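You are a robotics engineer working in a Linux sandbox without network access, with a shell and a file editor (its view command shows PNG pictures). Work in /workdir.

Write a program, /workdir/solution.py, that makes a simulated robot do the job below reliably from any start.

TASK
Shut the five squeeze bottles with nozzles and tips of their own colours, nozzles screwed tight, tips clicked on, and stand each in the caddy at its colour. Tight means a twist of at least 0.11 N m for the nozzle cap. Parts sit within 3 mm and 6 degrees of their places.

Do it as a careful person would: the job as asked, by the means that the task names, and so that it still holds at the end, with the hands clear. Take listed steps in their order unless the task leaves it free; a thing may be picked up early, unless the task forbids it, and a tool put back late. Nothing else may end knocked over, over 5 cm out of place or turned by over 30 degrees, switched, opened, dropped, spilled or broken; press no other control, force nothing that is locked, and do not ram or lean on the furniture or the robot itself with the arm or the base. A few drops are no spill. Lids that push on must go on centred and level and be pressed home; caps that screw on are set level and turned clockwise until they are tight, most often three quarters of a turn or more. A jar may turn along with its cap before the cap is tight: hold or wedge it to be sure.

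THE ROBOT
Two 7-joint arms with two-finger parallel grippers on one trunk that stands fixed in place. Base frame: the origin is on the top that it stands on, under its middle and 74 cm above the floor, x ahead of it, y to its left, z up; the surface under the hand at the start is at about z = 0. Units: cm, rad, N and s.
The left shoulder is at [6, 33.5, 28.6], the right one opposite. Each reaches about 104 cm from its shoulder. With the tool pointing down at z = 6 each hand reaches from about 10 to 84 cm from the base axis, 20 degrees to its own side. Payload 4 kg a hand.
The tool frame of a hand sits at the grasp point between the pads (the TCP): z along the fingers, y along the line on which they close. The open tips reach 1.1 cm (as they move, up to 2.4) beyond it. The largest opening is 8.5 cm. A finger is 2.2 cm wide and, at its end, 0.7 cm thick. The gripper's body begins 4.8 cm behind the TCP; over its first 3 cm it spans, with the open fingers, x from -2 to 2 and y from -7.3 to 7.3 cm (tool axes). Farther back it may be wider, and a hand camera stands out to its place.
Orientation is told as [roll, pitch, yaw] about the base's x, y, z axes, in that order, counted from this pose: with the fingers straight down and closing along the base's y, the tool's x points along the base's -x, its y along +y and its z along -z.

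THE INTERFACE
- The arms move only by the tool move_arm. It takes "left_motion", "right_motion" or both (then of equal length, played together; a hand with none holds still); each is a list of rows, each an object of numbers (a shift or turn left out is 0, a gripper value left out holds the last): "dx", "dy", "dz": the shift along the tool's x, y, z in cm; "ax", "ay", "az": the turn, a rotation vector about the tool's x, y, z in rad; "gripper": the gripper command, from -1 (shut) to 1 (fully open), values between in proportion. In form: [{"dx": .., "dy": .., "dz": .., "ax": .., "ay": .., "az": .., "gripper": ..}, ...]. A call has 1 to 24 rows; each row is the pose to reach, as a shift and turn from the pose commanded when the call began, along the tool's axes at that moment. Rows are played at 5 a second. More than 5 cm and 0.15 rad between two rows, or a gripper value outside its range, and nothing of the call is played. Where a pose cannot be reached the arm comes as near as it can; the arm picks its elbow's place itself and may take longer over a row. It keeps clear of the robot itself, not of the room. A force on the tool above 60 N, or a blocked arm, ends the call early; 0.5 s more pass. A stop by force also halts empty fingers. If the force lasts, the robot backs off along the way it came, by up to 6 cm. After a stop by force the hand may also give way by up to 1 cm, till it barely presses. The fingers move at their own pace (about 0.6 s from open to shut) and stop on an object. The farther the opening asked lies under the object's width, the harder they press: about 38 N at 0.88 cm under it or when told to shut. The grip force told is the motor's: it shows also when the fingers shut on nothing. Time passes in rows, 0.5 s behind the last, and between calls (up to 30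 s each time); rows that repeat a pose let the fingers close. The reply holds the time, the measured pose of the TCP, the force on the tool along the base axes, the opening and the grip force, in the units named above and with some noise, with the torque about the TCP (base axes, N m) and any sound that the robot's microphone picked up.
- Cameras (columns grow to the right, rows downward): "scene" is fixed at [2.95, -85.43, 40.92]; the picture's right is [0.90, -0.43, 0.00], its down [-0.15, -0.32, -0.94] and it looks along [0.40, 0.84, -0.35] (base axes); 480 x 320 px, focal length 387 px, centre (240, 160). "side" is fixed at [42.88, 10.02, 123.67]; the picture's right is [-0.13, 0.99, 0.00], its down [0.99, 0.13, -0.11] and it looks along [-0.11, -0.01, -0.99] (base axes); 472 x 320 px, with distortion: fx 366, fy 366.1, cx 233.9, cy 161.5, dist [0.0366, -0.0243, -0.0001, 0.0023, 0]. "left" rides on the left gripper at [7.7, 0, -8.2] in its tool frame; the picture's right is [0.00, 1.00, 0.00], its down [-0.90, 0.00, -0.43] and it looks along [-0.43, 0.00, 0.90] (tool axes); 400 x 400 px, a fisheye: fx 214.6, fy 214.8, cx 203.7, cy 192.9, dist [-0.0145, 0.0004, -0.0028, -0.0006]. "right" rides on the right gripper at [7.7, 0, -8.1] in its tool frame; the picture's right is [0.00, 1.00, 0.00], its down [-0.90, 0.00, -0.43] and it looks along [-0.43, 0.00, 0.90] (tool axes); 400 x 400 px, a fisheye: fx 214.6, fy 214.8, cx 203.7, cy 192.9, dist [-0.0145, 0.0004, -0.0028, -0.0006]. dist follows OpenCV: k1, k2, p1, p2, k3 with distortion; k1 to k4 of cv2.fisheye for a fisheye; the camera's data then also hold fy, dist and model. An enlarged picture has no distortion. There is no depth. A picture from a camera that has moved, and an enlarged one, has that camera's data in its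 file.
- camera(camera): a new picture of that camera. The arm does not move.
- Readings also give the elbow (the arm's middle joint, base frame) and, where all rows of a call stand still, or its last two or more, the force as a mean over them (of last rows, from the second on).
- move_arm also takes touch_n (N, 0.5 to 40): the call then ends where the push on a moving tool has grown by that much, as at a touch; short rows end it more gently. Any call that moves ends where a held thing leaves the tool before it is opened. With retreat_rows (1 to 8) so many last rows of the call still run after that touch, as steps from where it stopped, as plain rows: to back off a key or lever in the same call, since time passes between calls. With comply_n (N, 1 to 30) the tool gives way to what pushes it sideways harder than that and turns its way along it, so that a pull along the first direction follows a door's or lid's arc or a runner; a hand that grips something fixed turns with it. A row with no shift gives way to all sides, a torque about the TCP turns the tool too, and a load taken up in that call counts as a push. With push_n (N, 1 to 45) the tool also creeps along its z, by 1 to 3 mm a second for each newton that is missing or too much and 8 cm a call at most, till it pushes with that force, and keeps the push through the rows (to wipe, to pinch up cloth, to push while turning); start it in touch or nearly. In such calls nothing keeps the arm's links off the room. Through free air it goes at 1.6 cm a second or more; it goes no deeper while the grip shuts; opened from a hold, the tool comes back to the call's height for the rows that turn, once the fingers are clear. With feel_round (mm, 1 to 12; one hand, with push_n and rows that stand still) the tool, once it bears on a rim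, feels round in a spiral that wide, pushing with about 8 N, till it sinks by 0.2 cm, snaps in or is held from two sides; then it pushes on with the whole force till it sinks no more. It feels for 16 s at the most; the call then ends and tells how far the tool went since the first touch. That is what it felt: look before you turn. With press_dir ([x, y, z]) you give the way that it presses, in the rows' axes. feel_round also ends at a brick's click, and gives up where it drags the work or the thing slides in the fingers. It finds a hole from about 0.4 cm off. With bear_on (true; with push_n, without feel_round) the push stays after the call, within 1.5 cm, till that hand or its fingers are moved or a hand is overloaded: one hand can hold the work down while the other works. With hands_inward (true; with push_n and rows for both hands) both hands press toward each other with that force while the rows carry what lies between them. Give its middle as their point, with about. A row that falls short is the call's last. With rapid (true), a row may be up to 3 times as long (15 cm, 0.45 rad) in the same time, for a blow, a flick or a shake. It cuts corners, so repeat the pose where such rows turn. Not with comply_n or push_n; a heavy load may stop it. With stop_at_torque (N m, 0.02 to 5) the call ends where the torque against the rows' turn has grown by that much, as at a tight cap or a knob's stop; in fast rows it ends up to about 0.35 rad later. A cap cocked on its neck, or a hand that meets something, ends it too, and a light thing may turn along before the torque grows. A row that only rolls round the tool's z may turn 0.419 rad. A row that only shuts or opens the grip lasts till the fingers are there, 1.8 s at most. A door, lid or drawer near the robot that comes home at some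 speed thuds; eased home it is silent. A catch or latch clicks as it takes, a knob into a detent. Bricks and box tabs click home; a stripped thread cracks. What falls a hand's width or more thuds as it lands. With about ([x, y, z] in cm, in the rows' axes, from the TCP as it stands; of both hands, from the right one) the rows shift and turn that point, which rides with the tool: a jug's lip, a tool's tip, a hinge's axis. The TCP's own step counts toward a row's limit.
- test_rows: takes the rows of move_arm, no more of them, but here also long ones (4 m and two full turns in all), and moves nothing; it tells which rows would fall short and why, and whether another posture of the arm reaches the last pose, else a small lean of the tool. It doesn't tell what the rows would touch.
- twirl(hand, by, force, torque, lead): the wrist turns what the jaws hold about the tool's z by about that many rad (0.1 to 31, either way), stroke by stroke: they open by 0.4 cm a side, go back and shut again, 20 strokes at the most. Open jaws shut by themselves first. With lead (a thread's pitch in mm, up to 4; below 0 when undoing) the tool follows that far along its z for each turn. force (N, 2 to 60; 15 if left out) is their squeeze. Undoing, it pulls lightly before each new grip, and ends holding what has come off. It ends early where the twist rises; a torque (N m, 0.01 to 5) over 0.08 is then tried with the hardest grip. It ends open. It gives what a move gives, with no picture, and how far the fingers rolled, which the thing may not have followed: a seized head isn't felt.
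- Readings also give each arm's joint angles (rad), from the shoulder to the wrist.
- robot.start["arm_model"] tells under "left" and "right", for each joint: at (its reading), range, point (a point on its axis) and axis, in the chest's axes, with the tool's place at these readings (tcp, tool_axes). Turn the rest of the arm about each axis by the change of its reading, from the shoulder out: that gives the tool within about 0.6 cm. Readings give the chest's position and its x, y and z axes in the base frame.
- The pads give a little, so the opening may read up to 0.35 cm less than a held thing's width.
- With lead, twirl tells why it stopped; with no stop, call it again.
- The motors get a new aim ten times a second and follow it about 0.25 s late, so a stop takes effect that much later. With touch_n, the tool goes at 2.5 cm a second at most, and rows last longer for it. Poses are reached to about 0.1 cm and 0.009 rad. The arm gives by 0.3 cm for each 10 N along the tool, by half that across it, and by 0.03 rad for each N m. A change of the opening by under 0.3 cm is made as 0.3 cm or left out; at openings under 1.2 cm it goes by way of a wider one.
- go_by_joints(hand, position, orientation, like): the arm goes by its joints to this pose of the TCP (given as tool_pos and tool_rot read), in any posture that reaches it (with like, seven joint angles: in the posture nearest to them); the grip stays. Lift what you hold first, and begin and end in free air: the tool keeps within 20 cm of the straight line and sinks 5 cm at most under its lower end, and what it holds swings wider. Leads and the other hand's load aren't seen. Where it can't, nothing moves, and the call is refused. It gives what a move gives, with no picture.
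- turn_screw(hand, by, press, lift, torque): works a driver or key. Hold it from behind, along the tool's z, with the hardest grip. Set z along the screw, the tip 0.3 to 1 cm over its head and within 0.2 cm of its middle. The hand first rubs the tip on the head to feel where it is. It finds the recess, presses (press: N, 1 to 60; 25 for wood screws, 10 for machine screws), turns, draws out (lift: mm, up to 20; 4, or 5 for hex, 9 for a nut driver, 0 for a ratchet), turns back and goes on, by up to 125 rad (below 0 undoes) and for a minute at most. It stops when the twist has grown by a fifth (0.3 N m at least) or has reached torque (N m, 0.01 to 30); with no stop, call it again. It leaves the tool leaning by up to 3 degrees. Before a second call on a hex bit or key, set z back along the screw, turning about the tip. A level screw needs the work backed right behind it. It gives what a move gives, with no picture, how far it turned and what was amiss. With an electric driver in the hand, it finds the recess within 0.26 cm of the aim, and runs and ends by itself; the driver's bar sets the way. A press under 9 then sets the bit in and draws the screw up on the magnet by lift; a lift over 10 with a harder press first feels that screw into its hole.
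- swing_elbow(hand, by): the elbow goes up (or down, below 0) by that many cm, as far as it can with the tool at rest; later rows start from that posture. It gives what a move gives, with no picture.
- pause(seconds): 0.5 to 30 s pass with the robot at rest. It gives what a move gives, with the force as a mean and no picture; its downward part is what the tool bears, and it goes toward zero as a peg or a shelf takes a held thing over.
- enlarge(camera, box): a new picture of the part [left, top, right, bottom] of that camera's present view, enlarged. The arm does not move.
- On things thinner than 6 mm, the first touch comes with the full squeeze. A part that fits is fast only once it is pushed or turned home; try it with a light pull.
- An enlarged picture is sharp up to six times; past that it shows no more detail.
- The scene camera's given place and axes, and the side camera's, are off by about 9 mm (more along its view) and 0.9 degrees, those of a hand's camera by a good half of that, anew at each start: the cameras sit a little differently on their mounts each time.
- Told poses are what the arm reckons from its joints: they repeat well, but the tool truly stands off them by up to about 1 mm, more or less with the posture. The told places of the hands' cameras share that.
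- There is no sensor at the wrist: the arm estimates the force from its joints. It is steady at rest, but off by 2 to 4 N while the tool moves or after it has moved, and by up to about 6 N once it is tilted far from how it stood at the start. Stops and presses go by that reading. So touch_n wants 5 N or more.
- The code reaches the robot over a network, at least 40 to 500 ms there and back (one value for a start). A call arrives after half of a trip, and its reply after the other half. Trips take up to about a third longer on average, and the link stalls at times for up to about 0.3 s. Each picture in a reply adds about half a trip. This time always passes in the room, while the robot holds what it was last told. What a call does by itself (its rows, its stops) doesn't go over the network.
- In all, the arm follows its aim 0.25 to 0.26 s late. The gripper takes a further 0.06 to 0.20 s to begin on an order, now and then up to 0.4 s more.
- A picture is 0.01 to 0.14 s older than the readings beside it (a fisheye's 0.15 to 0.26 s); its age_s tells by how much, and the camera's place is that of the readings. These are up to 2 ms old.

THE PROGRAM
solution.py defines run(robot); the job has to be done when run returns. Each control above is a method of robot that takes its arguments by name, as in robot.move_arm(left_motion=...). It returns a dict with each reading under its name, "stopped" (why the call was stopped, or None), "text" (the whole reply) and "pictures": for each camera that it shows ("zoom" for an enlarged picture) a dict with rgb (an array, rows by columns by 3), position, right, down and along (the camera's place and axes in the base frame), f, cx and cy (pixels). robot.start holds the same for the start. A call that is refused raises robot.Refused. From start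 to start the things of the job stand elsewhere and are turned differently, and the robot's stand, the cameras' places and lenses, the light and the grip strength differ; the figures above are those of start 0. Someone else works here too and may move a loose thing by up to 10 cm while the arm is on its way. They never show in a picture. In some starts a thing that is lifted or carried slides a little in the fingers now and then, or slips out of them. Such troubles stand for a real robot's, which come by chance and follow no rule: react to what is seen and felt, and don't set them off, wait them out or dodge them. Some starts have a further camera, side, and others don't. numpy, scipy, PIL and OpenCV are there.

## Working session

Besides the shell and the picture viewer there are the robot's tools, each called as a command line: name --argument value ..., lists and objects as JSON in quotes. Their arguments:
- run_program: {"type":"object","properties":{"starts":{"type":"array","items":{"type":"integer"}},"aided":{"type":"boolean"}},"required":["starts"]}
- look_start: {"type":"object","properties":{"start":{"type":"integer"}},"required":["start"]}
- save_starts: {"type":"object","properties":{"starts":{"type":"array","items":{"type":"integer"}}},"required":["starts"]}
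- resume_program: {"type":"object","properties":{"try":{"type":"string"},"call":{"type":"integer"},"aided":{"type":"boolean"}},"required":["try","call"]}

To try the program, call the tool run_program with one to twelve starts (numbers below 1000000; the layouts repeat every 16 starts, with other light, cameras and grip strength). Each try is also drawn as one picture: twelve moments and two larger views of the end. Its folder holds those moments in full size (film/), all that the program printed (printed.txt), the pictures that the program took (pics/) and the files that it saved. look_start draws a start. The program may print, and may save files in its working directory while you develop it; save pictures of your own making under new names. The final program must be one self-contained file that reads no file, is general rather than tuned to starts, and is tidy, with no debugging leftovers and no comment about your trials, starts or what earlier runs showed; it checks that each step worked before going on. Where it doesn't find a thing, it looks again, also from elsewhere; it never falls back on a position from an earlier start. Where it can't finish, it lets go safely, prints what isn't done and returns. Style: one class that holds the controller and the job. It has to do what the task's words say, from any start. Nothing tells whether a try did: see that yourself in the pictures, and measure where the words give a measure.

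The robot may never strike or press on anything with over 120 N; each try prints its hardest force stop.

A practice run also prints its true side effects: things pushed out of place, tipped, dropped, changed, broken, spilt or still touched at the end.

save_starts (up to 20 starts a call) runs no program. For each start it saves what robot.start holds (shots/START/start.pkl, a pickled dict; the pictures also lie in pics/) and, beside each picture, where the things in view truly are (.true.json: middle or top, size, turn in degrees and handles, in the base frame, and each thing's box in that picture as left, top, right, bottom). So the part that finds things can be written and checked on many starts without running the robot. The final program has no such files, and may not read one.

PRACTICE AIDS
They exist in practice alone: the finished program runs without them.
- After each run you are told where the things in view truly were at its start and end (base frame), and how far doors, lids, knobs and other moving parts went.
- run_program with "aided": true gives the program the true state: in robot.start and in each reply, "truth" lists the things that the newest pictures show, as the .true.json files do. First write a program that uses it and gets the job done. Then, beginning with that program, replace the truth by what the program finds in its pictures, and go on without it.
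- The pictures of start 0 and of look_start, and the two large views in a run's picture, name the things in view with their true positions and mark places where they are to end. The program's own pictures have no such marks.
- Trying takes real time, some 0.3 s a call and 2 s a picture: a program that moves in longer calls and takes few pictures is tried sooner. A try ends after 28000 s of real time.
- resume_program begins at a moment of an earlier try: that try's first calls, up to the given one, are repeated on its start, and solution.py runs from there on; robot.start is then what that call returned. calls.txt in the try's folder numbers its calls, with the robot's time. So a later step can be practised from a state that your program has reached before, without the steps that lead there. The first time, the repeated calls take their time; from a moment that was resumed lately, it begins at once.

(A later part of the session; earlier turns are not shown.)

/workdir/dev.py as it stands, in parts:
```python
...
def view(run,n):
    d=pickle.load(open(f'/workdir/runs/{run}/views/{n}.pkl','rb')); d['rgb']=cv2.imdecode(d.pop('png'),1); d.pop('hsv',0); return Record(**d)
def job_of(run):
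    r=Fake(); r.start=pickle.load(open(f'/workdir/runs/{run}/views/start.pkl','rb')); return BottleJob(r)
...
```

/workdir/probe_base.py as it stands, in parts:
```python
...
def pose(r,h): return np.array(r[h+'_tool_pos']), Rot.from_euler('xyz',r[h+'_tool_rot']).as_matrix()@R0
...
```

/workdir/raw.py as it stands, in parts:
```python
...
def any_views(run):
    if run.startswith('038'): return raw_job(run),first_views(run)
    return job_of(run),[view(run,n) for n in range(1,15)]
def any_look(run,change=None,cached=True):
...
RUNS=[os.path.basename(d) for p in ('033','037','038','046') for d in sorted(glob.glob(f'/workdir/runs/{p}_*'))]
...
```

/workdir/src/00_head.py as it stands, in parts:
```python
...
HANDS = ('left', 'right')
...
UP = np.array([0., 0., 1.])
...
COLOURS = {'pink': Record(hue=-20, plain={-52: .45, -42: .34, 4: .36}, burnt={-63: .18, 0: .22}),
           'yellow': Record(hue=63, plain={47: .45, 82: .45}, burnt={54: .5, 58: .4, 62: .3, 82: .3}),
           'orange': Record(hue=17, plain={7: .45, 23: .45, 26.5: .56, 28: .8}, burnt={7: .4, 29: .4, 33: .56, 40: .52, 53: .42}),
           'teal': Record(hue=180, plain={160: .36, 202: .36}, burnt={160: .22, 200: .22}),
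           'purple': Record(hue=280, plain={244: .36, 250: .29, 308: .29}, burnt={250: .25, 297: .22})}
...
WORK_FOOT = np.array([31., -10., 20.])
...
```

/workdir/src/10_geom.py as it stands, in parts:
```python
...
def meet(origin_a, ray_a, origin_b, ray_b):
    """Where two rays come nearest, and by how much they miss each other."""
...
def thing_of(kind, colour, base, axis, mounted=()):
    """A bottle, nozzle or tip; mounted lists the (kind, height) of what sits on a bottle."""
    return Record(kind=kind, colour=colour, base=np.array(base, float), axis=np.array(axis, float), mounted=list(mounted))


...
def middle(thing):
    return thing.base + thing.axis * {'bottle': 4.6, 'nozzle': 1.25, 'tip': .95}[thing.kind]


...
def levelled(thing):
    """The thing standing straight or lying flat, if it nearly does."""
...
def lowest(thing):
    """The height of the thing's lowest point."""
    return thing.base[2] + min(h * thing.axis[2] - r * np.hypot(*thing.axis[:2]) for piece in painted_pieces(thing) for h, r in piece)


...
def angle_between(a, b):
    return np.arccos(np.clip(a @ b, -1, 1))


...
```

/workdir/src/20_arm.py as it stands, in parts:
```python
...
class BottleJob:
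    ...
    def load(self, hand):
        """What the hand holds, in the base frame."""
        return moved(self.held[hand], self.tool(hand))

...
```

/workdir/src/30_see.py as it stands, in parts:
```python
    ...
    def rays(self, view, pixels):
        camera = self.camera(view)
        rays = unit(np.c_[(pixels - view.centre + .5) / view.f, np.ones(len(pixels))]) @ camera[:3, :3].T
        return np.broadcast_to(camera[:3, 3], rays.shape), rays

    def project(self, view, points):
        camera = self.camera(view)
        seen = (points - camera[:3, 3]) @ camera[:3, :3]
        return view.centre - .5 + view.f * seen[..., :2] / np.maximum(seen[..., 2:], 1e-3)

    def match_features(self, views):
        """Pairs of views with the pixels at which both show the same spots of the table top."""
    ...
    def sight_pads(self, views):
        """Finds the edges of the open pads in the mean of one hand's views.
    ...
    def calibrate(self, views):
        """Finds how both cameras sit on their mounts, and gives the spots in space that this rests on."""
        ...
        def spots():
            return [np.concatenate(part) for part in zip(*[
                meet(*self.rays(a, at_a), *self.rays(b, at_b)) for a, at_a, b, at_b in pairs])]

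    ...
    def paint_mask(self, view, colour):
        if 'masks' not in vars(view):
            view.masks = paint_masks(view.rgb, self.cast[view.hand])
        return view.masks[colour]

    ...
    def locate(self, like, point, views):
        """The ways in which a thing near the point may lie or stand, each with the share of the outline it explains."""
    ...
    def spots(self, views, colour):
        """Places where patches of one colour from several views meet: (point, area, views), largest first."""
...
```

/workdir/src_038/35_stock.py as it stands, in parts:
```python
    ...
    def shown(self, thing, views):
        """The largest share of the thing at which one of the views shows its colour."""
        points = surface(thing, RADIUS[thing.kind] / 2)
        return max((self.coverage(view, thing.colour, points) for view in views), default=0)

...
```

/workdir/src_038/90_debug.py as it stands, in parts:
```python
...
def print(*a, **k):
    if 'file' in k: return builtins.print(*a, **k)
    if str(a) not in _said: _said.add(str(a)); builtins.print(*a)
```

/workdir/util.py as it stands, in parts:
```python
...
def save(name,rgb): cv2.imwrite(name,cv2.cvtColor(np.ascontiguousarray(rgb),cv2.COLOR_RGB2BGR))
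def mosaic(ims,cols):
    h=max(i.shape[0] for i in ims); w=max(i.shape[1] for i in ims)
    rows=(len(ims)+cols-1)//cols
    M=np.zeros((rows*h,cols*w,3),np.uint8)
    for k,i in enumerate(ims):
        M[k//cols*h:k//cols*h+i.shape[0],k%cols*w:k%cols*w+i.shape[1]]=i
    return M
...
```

```bash
cd /workdir && export OMP_NUM_THREADS=1 OPENBLAS_NUM_THREADS=1 && cat > t63.py <<'E'
from raw import *
for run in RUNS:
    if not os.path.exists(f'ref_old/{run}.pkl') or not os.path.exists(f'ref/{run}.pkl'): print(run,'missing'); continue
    a=pickle.load(open(f'ref_old/{run}.pkl','rb')); b=pickle.load(open(f'ref/{run}.pkl','rb'))
    out=[]
    for k in a[0]:
        d=np.linalg.norm(middle(a[0][k])-middle(b[0][k])); ang=np.degrees(angle_between(a[0][k].axis,b[0][k].axis))
        if d>.3 or ang>15: out.append(f'{k[1]} {k[0]} {d:.1f} {ang:.0f}')
    dc=np.linalg.norm(a[2].pose-b[2].pose)
    print(run,'caddy %.2f'%dc,a[2].slots==b[2].slots,'furn',int((np.abs(np.float32(a[4])-np.float32(b[4]))>.5).sum()),out)
E
python t63.py; python - <<'E'
from raw import *
run='046_start3073'
j,V=any_views(run)
j.lens_error,P=pickle.load(open(f'runs/{run}/cal.pkl','rb'))
for c in COLOURS:
    print(c,[(np.round(p,1).tolist(),round(a,1),len(v)) for p,a,v in j.spots(V,c)])
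print([ (t['name'],t['centre']) for t in V[0].truth if 'addy' in t['name']])
print(len(P), j.lens_error)
save('v/a.png',mosaic([cv2.resize(v.rgb,(360,360)) for v in V],5))
E
```

```text
033_start0 caddy 0.00 True furn 0 []
033_start1 caddy 0.00 True furn 0 []
033_start10 caddy 0.00 True furn 0 []
033_start11 caddy 0.00 True furn 0 []
033_start13 caddy 0.00 True furn 0 []
033_start2 caddy 0.00 True furn 0 []
033_start3 caddy 0.00 True furn 0 []
033_start4 caddy 0.00 True furn 0 []
033_start5 caddy 0.00 True furn 0 []
033_start7 caddy 0.00 True furn 0 []
033_start8 caddy 0.00 True furn 0 []
033_start9 caddy 0.00 True furn 0 []
037_start14 caddy 0.05 True furn 0 []
037_start15 caddy 0.00 True furn 0 []
037_start16 caddy 0.00 True furn 0 []
037_start17 caddy 0.01 True furn 0 []
037_start19 caddy 0.00 True furn 0 []
037_start22 caddy 0.02 True furn 0 []
037_start25 caddy 0.01 True furn 0 []
037_start28 caddy 0.01 True furn 0 []
037_start30 caddy 0.00 True furn 0 []
037_start31 caddy 0.00 True furn 0 []
037_start41 caddy 0.00 True furn 0 ['orange tip 0.1 180']
037_start44 caddy 0.00 True furn 0 []
038_start2000 caddy 0.01 True furn 486 []
038_start2001 caddy 0.00 True furn 0 []
038_start2002 caddy 0.00 True furn 0 []
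038_start2003 caddy 0.00 True furn 0 []
038_start2004 caddy 0.01 True furn 0 ['pink tip 45.9 90']
038_start2005 caddy 0.00 True furn 0 []
038_start2006 caddy 0.01 True furn 0 []
038_start2007 caddy 0.00 True furn 0 []
038_start2008 caddy 0.00 True furn 0 []
038_start2009 caddy 0.00 True furn 0 []
038_start2010 caddy 0.00 True furn 0 []
038_start2011 caddy 0.01 False furn 0 ['orange tip 29.4 134']
046_start3006 caddy 0.01 True furn 0 []
046_start3031 caddy 0.00 True furn 0 []
046_start3040 caddy 0.01 True furn 0 []
046_start3044 caddy 0.01 True furn 0 []
046_start3056 caddy 0.00 True furn 0 []
046_start3064 caddy 0.00 True furn 0 []
046_start3069 caddy 0.00 True furn 0 []
046_start3073 missing
046_start3077 caddy 0.00 True furn 0 []
046_start3081 caddy 0.00 True furn 0 []
046_start3082 caddy 0.00 True furn 0 []
046_start3085 caddy 0.00 True furn 0 []
pink [([40.6, 43.8, 5.8], np.float64(19.0), 5), ([33.9, -28.3, 2.6], np.float64(7.6), 7), ([35.2, 19.1, 4.3], np.float64(5.5), 7), ([56.6, 54.1, 0.2], np.float64(3.2), 4), ([57.1, 13.7, 8.0], np.float64(2.6), 4), ([52.2, -22.1, 0.7], np.float64(2.4), 6), ([55.4, 0.8, 6.0], np.float64(2.2), 4), ([38.9, 42.6, 3.7], np.float64(1.7), 2), ([40.5, 43.7, 12.0], np.float64(1.2), 5), ([54.6, 0.9, 4.5], np.float64(1.0), 4), ([56.3, 27.2, 6.4], np.float64(0.8), 3), ([55.4, 14.0, 6.8], np.float64(0.7), 4), ([56.3, 14.4, 5.2], np.float64(0.6), 3)]
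yellow [([28.0, 60.4, 1.8], np.float64(31.7), 3), ([51.1, -31.7, 1.4], np.float64(7.2), 5), ([34.8, 13.5, 4.1], np.float64(5.2), 7), ([56.8, 11.6, 7.6], np.float64(2.3), 5), ([55.3, -1.5, 6.0], np.float64(2.3), 4), ([23.2, -38.8, 0.7], np.float64(2.3), 6), ([50.9, -32.1, -0.0], np.float64(1.5), 2), ([55.7, 11.9, 5.5], np.float64(1.2), 6), ([54.4, -1.5, 4.5], np.float64(1.1), 4), ([56.1, 25.1, 6.1], np.float64(0.9), 3)]
orange [([39.3, 36.1, 5.5], np.float64(25.0), 7), ([40.4, -23.5, 1.9], np.float64(6.4), 8), ([34.4, 8.0, 3.6], np.float64(4.7), 5), ([54.7, -3.8, 5.7], np.float64(4.2), 3), ([55.2, -3.9, 6.0], np.float64(3.0), 2), ([0.3, 25.1, 0.7], np.float64(2.8), 2), ([56.5, 9.5, 7.3], np.float64(2.4), 5), ([43.6, -39.4, 0.8], np.float64(2.2), 7), ([55.3, 9.8, 5.2], np.float64(2.0), 5), ([54.4, -3.8, 4.6], np.float64(1.4), 2), ([39.3, 36.0, 12.0], np.float64(1.0), 6), ([55.8, 23.0, 5.7], np.float64(0.7), 4)]
teal [([26.6, 29.1, 5.9], np.float64(18.3), 5), ([21.3, 16.5, 1.1], np.float64(7.5), 5), ([34.0, 2.2, 3.7], np.float64(4.9), 5), ([19.9, -1.0, 0.1], np.float64(2.5), 4), ([56.2, 7.3, 6.9], np.float64(1.7), 5), ([54.9, -6.2, 6.1], np.float64(1.6), 5), ([26.5, 29.3, 12.0], np.float64(1.4), 5)]
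purple [([16.2, 33.5, 4.8], np.float64(18.2), 4), ([28.6, -30.0, 2.5], np.float64(6.7), 6), ([33.6, -3.4, 3.7], np.float64(5.0), 5), ([21.5, -11.8, 0.2], np.float64(2.4), 5), ([55.9, 5.2, 6.5], np.float64(1.8), 5), ([54.8, -8.5, 6.1], np.float64(1.7), 5), ([16.1, 33.4, 11.2], np.float64(1.2), 4)]
[('bottle caddy', [37.1, 7.6, 2.1])]
1053 {'left': array([[ 1.  , -0.  , -0.  ,  0.07],
       [ 0.  ,  1.  ,  0.01,  0.  ],
       [ 0.  , -0.01,  1.  ,  0.02],
       [ 0.  ,  0.  ,  0.  ,  1.  ]]), 'right': array([[ 1.  , -0.  , -0.  , -0.06],
       [ 0.  ,  1.  ,  0.  , -0.03],
       [ 0.  , -0.  ,  1.  ,  0.33],
       [ 0.  ,  0.  ,  0.  ,  1.  ]])}
```

View /workdir/v/a.png

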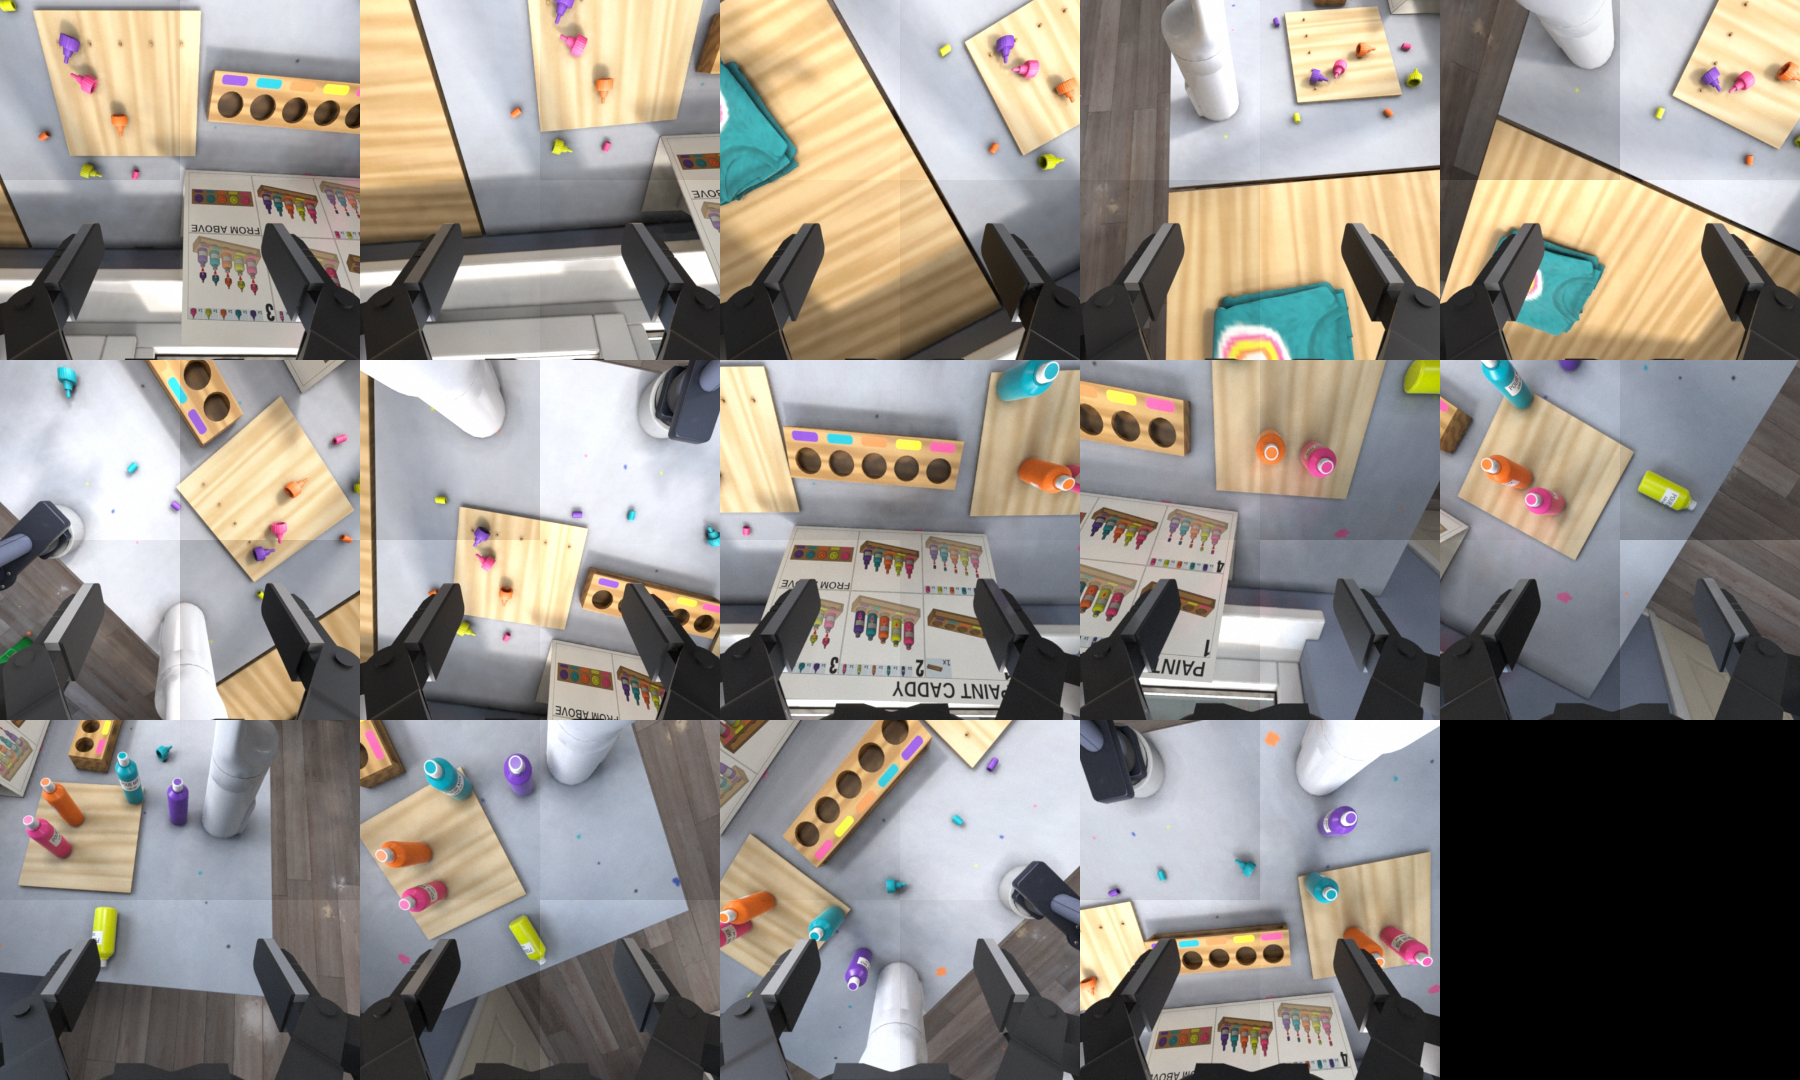

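```bash
cd /workdir && export OMP_NUM_THREADS=1 OPENBLAS_NUM_THREADS=1 && python - <<'E'
from raw import *
for run in ('038_start2011',):
    for d in ('ref_old','ref'):
        a=pickle.load(open(f'{d}/{run}.pkl','rb')); print(d,a[2].slots,a[2].pose[:3,3], middle(a[0]['tip','orange']))
for run in RUNS:
    le,P=pickle.load(open(f'runs/{run}/cal.pkl','rb'))
    print(run,len(P),*[np.r_[le[h][:3,3],np.degrees(Rotation.from_matrix(le[h][:3,:3]).as_rotvec())] for h in HANDS])
E
cat runs/046_start3073/log.txt | head -60; cat m_look.py
```

```text
ref_old {'pink': np.float64(-2.0), 'yellow': np.float64(0.0), 'orange': np.float64(0.0), 'teal': np.float64(1.0), 'purple': np.float64(2.0)} [32.61 11.16  0.  ] [13.48 -1.45  0.65]
ref {'pink': np.float64(-2.0), 'yellow': np.float64(-1.0), 'orange': np.float64(0.0), 'teal': np.float64(1.0), 'purple': np.float64(2.0)} [32.61 11.18  0.  ] [ 0.18 24.82  0.65]
033_start0 1015 [ 0.04 -0.48 -1.08  0.09 -0.37 -0.2 ] [-0.04  0.18  1.06  0.5   0.38  0.21]
033_start1 622 [-0.23  0.54 -0.88  0.03 -0.47 -0.55] [ 0.02  0.32  0.97  0.28 -0.03  0.14]
033_start10 624 [ 0.35 -0.25  0.04 -0.16 -0.57 -0.05] [0.11 0.19 0.32 0.08 0.17 0.64]
033_start11 994 [ 0.08 -0.16  0.25  0.09  0.45 -0.37] [-0.1   0.11 -0.49  0.17 -0.1   0.47]
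033_start13 851 [-0.48 -0.15 -0.69  0.   -0.02  0.18] [ 0.29  0.07  0.29 -0.1   0.05  0.55]
033_start2 895 [-0.5   0.53  0.54 -0.38  0.31 -0.37] [-0.33 -0.17 -0.   -0.29 -0.21  0.28]
033_start3 855 [ 0.35  0.39  0.59 -0.31  0.3   0.08] [ 0.62  0.67 -0.26  0.21  0.05 -0.2 ]
033_start4 1061 [-0.14 -0.09 -0.67 -0.34  0.15 -0.03] [ 0.54 -0.17  0.24  0.23 -0.33 -0.14]
033_start5 943 [ 0.2  -0.11 -0.12  0.37 -0.29  0.06] [-0.16 -0.42  0.66 -0.16  0.2   0.47]
033_start7 1060 [-0.42 -0.15 -0.55 -0.24  0.1  -0.55] [-0.09 -0.17  0.97  0.36  0.29 -0.58]
033_start8 914 [-0.21  0.27 -0.77  0.06 -0.05 -0.43] [ 0.78 -0.01 -0.66 -0.36 -0.33  0.16]
033_start9 1032 [-0.06  0.13 -0.44 -0.02  0.27 -0.46] [ 0.25 -0.28 -0.88  0.06  0.27 -0.21]
037_start14 927 [ 0.23  0.05 -0.39  0.21 -0.33  0.37] [ 0.36  0.69  0.87 -0.37  0.59  0.04]
037_start15 843 [ 0.13  0.39  1.15  0.52 -0.82 -0.1 ] [ 0.41  0.26  1.12  0.15 -0.11  0.66]
037_start16 1164 [-0.1   0.41  0.59  0.33 -0.58  0.11] [-0.03  0.18  0.49 -0.18 -0.44 -0.2 ]
037_start17 972 [-0.11 -0.07 -0.04  0.46  0.45 -0.47] [-0.28 -0.29  0.8   0.28 -0.08 -0.06]
037_start19 869 [-0.43 -0.14 -1.18  0.34  0.3  -0.21] [ 0.18 -0.5   0.22 -0.21  0.19 -0.3 ]
037_start22 693 [ 0.08  0.16  0.69 -0.33  0.1  -0.19] [-0.21  0.67  0.14  0.18 -0.06 -0.26]
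037_start25 846 [ 0.4   0.23  0.04  0.61  0.2  -0.37] [ 0.23  0.2  -0.7  -0.5   0.3   0.2 ]
037_start28 1128 [ 0.28  0.5   0.82 -0.41 -0.34  0.56] [-0.04  0.06 -0.17  0.02 -0.16 -0.42]
037_start30 724 [ 0.23  0.25 -0.37  0.43  0.08 -0.48] [-0.25 -0.2   0.94 -0.05 -0.45 -0.32]
037_start31 887 [ 0.04  0.38  1.05  0.51 -0.01  0.43] [-0.44 -0.23 -0.28  0.05  0.09  0.58]
037_start41 988 [ 0.52 -0.11  0.71  0.35 -0.41 -0.21] [0.27 0.21 1.1  0.16 0.41 0.01]
037_start44 860 [-0.51  0.37  0.69  0.21  0.24  0.63] [-0.54  0.38 -0.47 -0.4  -0.22  0.23]
038_start2000 1147 [-0.38  0.25  0.21 -0.21  0.57  0.17] [ 0.55  0.07 -0.06 -0.28 -0.33  0.21]
038_start2001 1066 [ 0.36 -0.44 -0.01 -0.2  -0.59  0.38] [-0.16 -0.02  0.22  0.21 -0.15  0.31]
038_start2002 968 [ 0.17 -0.24  0.68  0.24 -1.24 -0.42] [-0.53  0.06  0.23  0.33 -0.06 -0.08]
038_start2003 940 [ 0.3   0.76  0.45  0.34 -0.3  -0.03] [-0.12  0.46  0.15  0.02  0.18 -0.13]
038_start2004 899 [-0.09  0.3  -0.75 -0.24 -0.15  0.19] [ 0.02  0.18  0.92 -0.64 -0.36 -0.03]
038_start2005 826 [-0.08  0.36 -0.03  0.42  0.61 -0.02] [-0.35  0.49 -0.6  -0.06 -0.02  0.18]
038_start2006 1112 [ 0.33  0.29 -0.48 -0.32 -0.48 -0.09] [-0.44  0.09 -0.03 -0.57  0.3   0.25]
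038_start2007 902 [ 0.16 -0.27 -0.76  0.36  0.29 -0.37] [-0.22  0.3  -0.8  -0.14 -0.35 -0.02]
038_start2008 911 [ 0.15 -0.04 -1.44  0.43  0.04  0.05] [-0.38  0.33 -0.53  0.13 -0.25  0.41]
038_start2009 749 [ 0.41 -0.01  1.31  0.28  0.45  0.05] [-0.03  0.48  0.81  0.33  0.14  0.59]
038_start2010 698 [-0.59  0.02 -0.25  0.54  0.47 -0.01] [-0.2  -0.11 -0.48 -1.15  0.08  0.57]
038_start2011 755 [ 0.27 -0.1   1.2   0.52 -0.75  0.07] [-0.14  0.47 -0.09  0.57  0.08  0.19]
046_start3006 977 [-0.29  0.1   0.36  0.03 -0.05  0.28] [ 0.28  0.02  0.83  0.15 -0.21 -0.74]
046_start3031 972 [-0.36 -0.13  0.6   0.16 -0.63  0.3 ] [ 0.6  -0.19  0.49  0.08  0.03 -0.15]
046_start3040 769 [-0.19  0.54  0.83 -0.11 -0.44 -0.09] [ 0.13  0.01 -1.03  0.49  0.34 -0.46]
046_start3044 901 [-0.45 -0.08 -0.38  0.72  0.4   0.02] [-0.05 -0.2   0.88  0.39  0.4  -0.55]
046_start3056 798 [0.48 0.52 0.83 0.05 0.   0.63] [-1.03  0.17 -0.5   0.01  0.23 -0.36]
046_start3064 727 [ 0.54 -0.13  0.56 -0.16  0.25 -0.05] [-0.17  0.88 -1.04  0.4   0.02  0.4 ]
046_start3069 722 [-0.04 -0.19 -0.22  0.44 -0.12 -0.4 ] [ 0.16  0.34  0.16  0.09  0.17 -0.2 ]
046_start3073 1053 [ 0.07  0.    0.02 -0.52 -0.23  0.1 ] [-0.06 -0.03  0.33 -0.04 -0.27  0.08]
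046_start3077 854 [-0.2  -0.06  0.31  0.12 -0.05 -0.31] [-0.42  0.26  0.09  0.01 -0.33 -0.37]
046_start3081 999 [ 0.04  0.05  0.17  0.84 -0.21 -0.09] [-0.29  0.07  0.38  0.51  0.07 -0.9 ]
046_start3082 829 [ 0.08  0.27  0.11  0.01  0.17 -0.27] [-0.15 -0.74  0.24  0.23  0.31 -0.27]
046_start3085 858 [ 0.61 -0.02  0.67 -0.47 -0.03  0.48] [ 0.04  0.22  0.94 -0.25  0.29  0.28]
0s #0 first_look 
0s #0  survey 
1s #1   travel right, [<[ 39.41 -12.    34.72] x[-1.   -0.   -0.04] z[ 0.04  0.   -1.  ]>]
5s #8   travel right, [<[ 43.05 -34.6   34.58] x[-0.99  0.09 -0.08] z[ 0.08 -0.01 -1.  ]>]
11s #15   travel right, [<[ 39.99 -58.    32.8 ] x[-0.82  0.47  0.33] z[-0.29  0.17 -0.94]>]
16s #22   travel right, [<[ 12.99 -63.59  32.55] x[0.07 0.77 0.64] z[ 0.06  0.63 -0.77]>]
22s #29   travel right, [<[ 19.89 -49.47  34.2 ] x[-0.41  0.89  0.2 ] z[-0.08  0.18 -0.98]>]
30s #37   travel right, [<[ 21.22 -14.17  34.2 ] x[0.63 0.75 0.2 ] z[ 0.13  0.15 -0.98]>]
42s #44   travel right, [<[ 23.07 -18.87  34.2 ] x[-0.97 -0.17  0.2 ] z[-0.2  -0.03 -0.98]>]
55s #52   travel left, [<[39.41 12.   34.72] x[-1.    0.   -0.04] z[ 0.04 -0.   -1.  ]>]
58s #59   travel left, [<[43.05 34.6  34.58] x[-0.99 -0.09 -0.08] z[ 0.08  0.01 -1.  ]>]
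64s #66   travel left, [<[39.99 58.   32.8 ] x[-0.82 -0.47  0.33] z[-0.29 -0.17 -0.94]>]
70s #73   travel left, [<[12.99 63.59 32.55] x[ 0.07 -0.77  0.64] z[ 0.06 -0.63 -0.77]>]
75s #80   travel left, [<[19.89 49.47 34.2 ] x[-0.41 -0.89  0.2 ] z[-0.08 -0.18 -0.98]>]
83s #88   travel left, [<[21.22 14.17 34.2 ] x[ 0.63 -0.75  0.2 ] z[ 0.13 -0.15 -0.98]>]
96s #95   travel left, [<[23.07 18.87 34.2 ] x[-0.97  0.17  0.2 ] z[-0.2   0.03 -0.98]>]
107s #102  survey 
116s #103   travel right, [<[ 44.31 -13.39  34.72] x[-0.91 -0.41 -0.04] z[ 0.04  0.02 -1.  ]>]
120s #110   travel right, [<[ 47.49 -36.67  34.58] x[-0.94 -0.32 -0.08] z[ 0.07  0.03 -1.  ]>]
126s #117   travel right, [<[ 43.63 -53.46  32.8 ] x[-0.94  0.1   0.33] z[-0.33  0.04 -0.94]>]
146s #125   travel right, [<[ 21.42 -58.47  32.55] x[-0.25  0.73  0.64] z[-0.21  0.6  -0.77]>]
168s #135   travel right, [<[ 21.86 -46.18  34.2 ] x[-0.74  0.64  0.2 ] z[-0.15  0.13 -0.98]>]
176s #143   travel right, [<[23.02 -8.65 34.2 ] x[0.27 0.94 0.2 ] z[ 0.06  0.19 -0.98]>]
187s #150   travel right, [<[ 27.49 -16.25  34.2 ] x[-0.81 -0.55  0.2 ] z[-0.17 -0.11 -0.98]>]
199s #159   travel left, [<[44.31 13.39 34.72] x[-0.91  0.41 -0.04] z[ 0.04 -0.02 -1.  ]>]
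204s #166   travel left, [<[47.49 36.67 34.58] x[-0.94  0.32 -0.08] z[ 0.07 -0.03 -1.  ]>]
209s #173   travel left, [<[43.63 53.46 32.8 ] x[-0.94 -0.1   0.33] z[-0.33 -0.04 -0.94]>]
230s #181   travel left, [<[21.42 58.47 32.55] x[-0.25 -0.73  0.64] z[-0.21 -0.6  -0.77]>]
252s #191   travel left, [<[21.86 46.18 34.2 ] x[-0.74 -0.64  0.2 ] z[-0.15 -0.13 -0.98]>]
260s #199   travel left, [<[23.02  8.65 34.2 ] x[ 0.27 -0.94  0.2 ] z[ 0.06 -0.19 -0.98]>]
270s #206   travel left, [<[27.49 16.25 34.2 ] x[-0.81  0.55  0.2 ] z[-0.17  0.11 -0.98]>]
281s #214  find_caddy -> {pose=<[36.96  7.69  0.  ] x[-0.07 -1.    0.  ] z[0. 0. 1.]> slots={'pink': np.float64(-2.0), 'yellow': np.float64(-1.0), 'orange': np.float64(0.0), 'teal': np.float64(1.0), 'purple': np.float64(2.0)}}
    found b:pink [40.65 43.68  0.9 ] [0. 0. 1.] 
    found b:yellow [28.45 56.21  2.05] [-0.07  1.    0.  ] 
    found b:orange [39.37 35.97  0.9 ] [0. 0. 1.] 
    found b:teal [26.6  29.26  0.9 ] [0. 0. 1.] 
    found b:purple [16.16 33.35  0.  ] [0. 0. 1.] 
    found n:pink [ 34.59 -27.21   2.3 ] [-0.49 -0.87  0.  ] 
    found n:yellow [ 50.66 -32.73   1.4 ] [0.38 0.92 0.  ] 
    found n:orange [ 39.33 -23.56   2.3 ] [ 1.   -0.02  0.  ] 
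    found n:teal [22.03 17.43  1.4 ] [-0.64 -0.76  0.  ] 
    found n:purple [ 27.51 -29.46   2.3 ] [ 0.91 -0.42  0.  ] 
    found t:pink [ 51.25 -21.67   0.65] [ 0.93 -0.36  0.  ] 
    found t:yellow [ 23.15 -37.86   0.65] [ 0.06 -1.    0.  ] 
    found t:orange [ 43.19 -38.49   0.65] [ 0.5  -0.87  0.  ] 
    found t:teal [18.92 -1.01  0.65] [1.   0.04 0.  ] 
    found t:purple [ 21.4  -10.87   0.65] [ 0.15 -0.99  0.  ] 
MAIN = lambda job: job.first_look()
```

```bash
cd /workdir && export OMP_NUM_THREADS=1 OPENBLAS_NUM_THREADS=1 && python - <<'E'
from raw import *
run='046_start3073'
j=job_of(run); V=[view(run,n) for n in range(1,29)]
def rep(j): print(*[np.r_[j.lens_error[h][:3,3],np.degrees(Rotation.from_matrix(j.lens_error[h][:3,:3]).as_rotvec())] for h in HANDS])
for W in (V[:14],V[14:],V):
    j=job_of(run); P=j.calibrate(W); rep(j); print(len(P))
    pairs=j.match_features(W)
    if len(W)==14:
      for a,pa,b,pb in pairs:
        pts,miss=meet(*j.rays(a,pa),*j.rays(b,pb)); print((a.number,b.number),len(pa),'%.2f'%np.median(miss),'%.2f'%np.median(np.abs(miss)),end=' | ')
      print()
    for h in HANDS:
        v,px,pt,dr=j.sight_pads([v for v in W if v.hand==h]); print(h,meet(*j.rays(v,px),pt,dr)[1]*10)
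    print([np.round(p,2).tolist() for c in COLOURS for p,a,v in j.spots(W,c) if 4<a<8 and 3<p[2]<5])
E
```

```text
[ 0.07  0.    0.02 -0.52 -0.23  0.1 ] [-0.06 -0.03  0.33 -0.04 -0.27  0.08]
1053
(1, 2) 50 -0.07 0.08 | (1, 3) 9 0.01 0.13 | (1, 4) 7 0.01 0.17 | (1, 5) 9 0.19 0.21 | (1, 6) 41 -0.00 0.05 | (1, 7) 117 -0.00 0.03 | (1, 8) 150 0.05 0.09 | (1, 9) 17 -0.04 0.19 | (1, 13) 20 -0.09 0.09 | (1, 14) 45 -0.12 0.13 | (2, 3) 19 -0.04 0.08 | (2, 4) 8 0.03 0.18 | (2, 5) 11 -0.03 0.16 | (2, 6) 10 -0.09 0.10 | (2, 7) 35 -0.06 0.08 | (3, 4) 32 -0.09 0.13 | (3, 5) 41 -0.05 0.09 | (3, 6) 7 -0.01 0.17 | (4, 5) 48 -0.03 0.09 | (4, 6) 12 -0.04 0.18 | (4, 7) 8 0.09 0.17 | (5, 6) 10 0.08 0.14 | (5, 7) 8 0.08 0.11 | (6, 7) 55 -0.03 0.09 | (6, 8) 9 0.26 0.26 | (6, 13) 13 0.07 0.09 | (6, 14) 6 0.04 0.12 | (7, 8) 24 0.18 0.22 | (7, 13) 9 0.15 0.15 | (7, 14) 28 0.07 0.09 | (8, 9) 127 0.00 0.05 | (8, 11) 9 0.00 0.10 | (8, 13) 39 -0.12 0.13 | (8, 14) 89 -0.04 0.05 | (9, 11) 25 0.04 0.10 | (9, 13) 35 0.04 0.13 | (9, 14) 103 0.01 0.05 | (10, 11) 22 0.03 0.13 | (10, 12) 27 0.03 0.08 | (10, 13) 5 0.01 0.15 | (10, 14) 10 0.07 0.27 | (11, 12) 33 0.00 0.08 | (11, 13) 25 0.03 0.08 | (11, 14) 22 0.03 0.08 | (12, 14) 17 -0.01 0.12 | (13, 14) 83 0.05 0.08 | 
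left [ 0.   -0.1  -0.05 -0.1   0.   -0.05  0.    0.    0.   -0.05 -0.05 -0.05 -0.05  0.    0.   -0.   -0.05 -0.    0.   -0.    0.    0.05  0.   -0.    0.   -0.    0.    0.    0.05  0.05  0.05  0.05  0.    0.05  0.1   0.05
  0.    0.05  0.    0.1 ]
right [ 0.    0.   -0.1   0.   -0.05  0.   -0.05 -0.04  0.   -0.04 -0.05  0.   -0.05 -0.04  0.    0.    0.01  0.04  0.01  0.04  0.01  0.04  0.01  0.04  0.01  0.04  0.01 -0.01  0.01  0.04  0.06 -0.01  0.01  0.04 -0.04 -0.01
  0.01 -0.01  0.01  0.04]
[[35.19, 19.1, 4.29], [34.77, 13.49, 4.13], [34.43, 7.98, 3.58], [33.99, 2.22, 3.73], [33.55, -3.42, 3.72]]
[ 0.08 -0.01  0.03 -0.57 -0.29  0.1 ] [-0.07 -0.04  0.33 -0.05 -0.22  0.1 ]
1318
(15, 16) 109 -0.02 0.05 | (15, 18) 8 0.00 0.05 | (15, 20) 26 0.00 0.07 | (15, 21) 150 0.00 0.03 | (15, 22) 130 0.01 0.06 | (15, 23) 15 0.04 0.13 | (15, 25) 9 -0.09 0.14 | (15, 27) 20 -0.19 0.23 | (15, 28) 42 -0.07 0.10 | (16, 17) 34 -0.03 0.06 | (16, 18) 12 -0.03 0.11 | (16, 19) 18 -0.07 0.08 | (16, 20) 10 0.01 0.08 | (16, 21) 59 -0.07 0.08 | (16, 22) 12 -0.33 0.36 | (16, 28) 15 -0.29 0.63 | (17, 18) 29 -0.00 0.10 | (17, 19) 28 0.00 0.04 | (17, 21) 7 0.29 0.31 | (18, 19) 44 0.02 0.09 | (18, 20) 17 -0.09 0.10 | (18, 21) 26 -0.06 0.13 | (18, 25) 15 -0.42 0.42 | (18, 27) 12 -0.03 0.03 | (18, 28) 11 0.03 0.07 | (19, 20) 13 -0.07 0.17 | (19, 21) 20 -0.01 0.04 | (20, 21) 73 -0.04 0.06 | (20, 22) 12 0.18 0.22 | (20, 23) 5 0.23 0.23 | (20, 25) 19 -0.03 0.19 | (20, 27) 40 0.09 0.10 | (20, 28) 31 0.10 0.10 | (21, 22) 23 0.10 0.15 | (21, 23) 9 0.11 0.18 | (21, 25) 11 -0.16 0.19 | (21, 26) 6 -0.03 0.20 | (21, 27) 59 0.10 0.14 | (21, 28) 70 0.05 0.09 | (22, 23) 116 -0.00 0.03 | (22, 24) 9 -0.24 0.35 | (22, 25) 11 0.02 0.13 | (22, 27) 21 -0.12 0.12 | (22, 28) 99 -0.00 0.03 | (23, 24) 44 -0.02 0.04 | (23, 25) 14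 -0.21 0.56 | (23, 26) 9 -0.03 0.06 | (23, 27) 18 -0.05 0.12 | (23, 28) 68 -0.02 0.05 | (24, 25) 36 -0.09 0.10 | (24, 26) 32 -0.02 0.15 | (24, 28) 11 0.02 0.12 | (25, 26) 46 -0.08 0.10 | (25, 27) 19 0.04 0.07 | (25, 28) 20 -0.11 0.11 | (26, 28) 7 0.09 0.34 | (27, 28) 72 0.08 0.10 | 
left [ 0.   -0.1   0.05 -0.05  0.    0.    0.    0.    0.   -0.05 -0.05  0.   -0.05  0.    0.   -0.   -0.05 -0.    0.   -0.    0.   -0.   -0.05 -0.    0.   -0.    0.    0.    0.    0.    0.05  0.05  0.    0.    0.05  0.05
  0.    0.05  0.    0.05]
right [ 0.   -0.04 -0.05 -0.04 -0.05  0.   -0.05 -0.04  0.   -0.04 -0.05  0.   -0.05 -0.04 -0.05  0.    0.01  0.04  0.06  0.04  0.06  0.04  0.06  0.04  0.06  0.04  0.01 -0.01  0.06  0.04  0.06 -0.01  0.06  0.04  0.01 -0.01
  0.06 -0.01  0.06  0.04]
[[35.19, 19.11, 4.3], [34.75, 13.48, 4.14], [34.35, 7.97, 4.14], [33.93, 2.2, 3.98], [33.47, -3.4, 3.99]]
[ 0.08 -0.    0.02 -0.55 -0.26  0.11] [-0.07 -0.04  0.34 -0.04 -0.23  0.11]
6673
left [ 0.   -0.1   0.   -0.1   0.   -0.05  0.    0.    0.   -0.05 -0.05 -0.05 -0.05  0.    0.   -0.    0.    0.05  0.   -0.    0.    0.05  0.   -0.    0.   -0.    0.    0.    0.    0.05  0.05  0.05  0.    0.    0.05  0.
  0.    0.05  0.    0.1 ]
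right [ 0.    0.   -0.05  0.05 -0.1   0.05 -0.1  -0.04 -0.05 -0.04 -0.1   0.05 -0.1  -0.04 -0.14  0.    0.01 -0.01  0.01  0.04  0.01 -0.01  0.06  0.04  0.06  0.04  0.01 -0.01  0.06 -0.01  0.06 -0.01  0.01  0.04 -0.04  0.04
  0.01  0.04  0.01  0.04]
[[35.19, 19.1, 4.29], [10.61, -80.22, 4.36], [34.77, 13.48, 4.13], [34.38, 7.97, 3.84], [33.95, 2.22, 3.92], [33.5, -3.4, 3.9]]
```

```bash
cd /workdir && export OMP_NUM_THREADS=1 OPENBLAS_NUM_THREADS=1 && python - <<'E'
from raw import *
run='038_start2011'
j,V=any_look(run)
print([(np.round(p,1).tolist(),round(float(a),1),len(v)) for p,a,v in j.spots(V,'orange')])
like=thing_of('tip','orange',WORK_FOOT,UP)
ims=[]
for P in ([13.48,-1.45,.65],[.18,24.82,.65]):
    P=np.array(P)
    for t,s in j.locate(like,P,V): print(t.base,t.axis,'%.2f'%s,'%.2f'%lowest(levelled(t)),'%.2f'%j.shown(t,V))
    for v in V:
        p=j.project(v,P[None])[0].astype(int)
        if (p>30).all() and (p<810).all():
            c=v.rgb[p[1]-30:p[1]+30,p[0]-30:p[0]+30]; m=j.paint_mask(v,'orange')[p[1]-30:p[1]+30,p[0]-30:p[0]+30]
            ims.append(cv2.resize(np.r_[c,np.dstack([m*255]*3)],(180,360),interpolation=cv2.INTER_NEAREST))
save('v/a.png',mosaic(ims,9))
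E
```

```text
[([39.9, 35.6, 5.5], 22.3, 6), ([32.8, -17.2, 2.0], 5.8, 9), ([31.3, 8.9, 4.3], 4.7, 7), ([55.9, -5.9, 6.3], 4.2, 5), ([-0.1, 24.9, 0.1], 2.8, 2), ([56.4, 7.3, 7.8], 2.5, 5), ([55.1, 7.5, 5.6], 1.9, 5), ([13.4, -1.5, 0.7], 1.6, 4), ([55.4, -5.9, 5.0], 1.3, 2), ([55.1, 20.6, 5.8], 1.2, 5), ([39.8, 35.6, 11.8], 1.1, 4)]
[13.51 -0.31  1.48] [ 0.16 -0.96 -0.23] 0.59 0.61 0.75
[13.64 -1.36 -0.06] [ 0.02 -0.01  1.  ] 0.51 -0.06 0.84
[13.64 -1.36 -0.2 ] [ 0.02 -0.    1.  ] 0.51 -0.20 0.82
[-0.52 24.11  0.25] [ 0.48  0.87 -0.1 ] 0.70 -0.50 0.83
[ 0.16 24.74 -0.21] [ 0.01 -0.01  1.  ] 0.41 -0.21 0.93
[ 0.1  24.77 -0.52] [ 0.01 -0.01  1.  ] 0.41 -0.52 0.94
```

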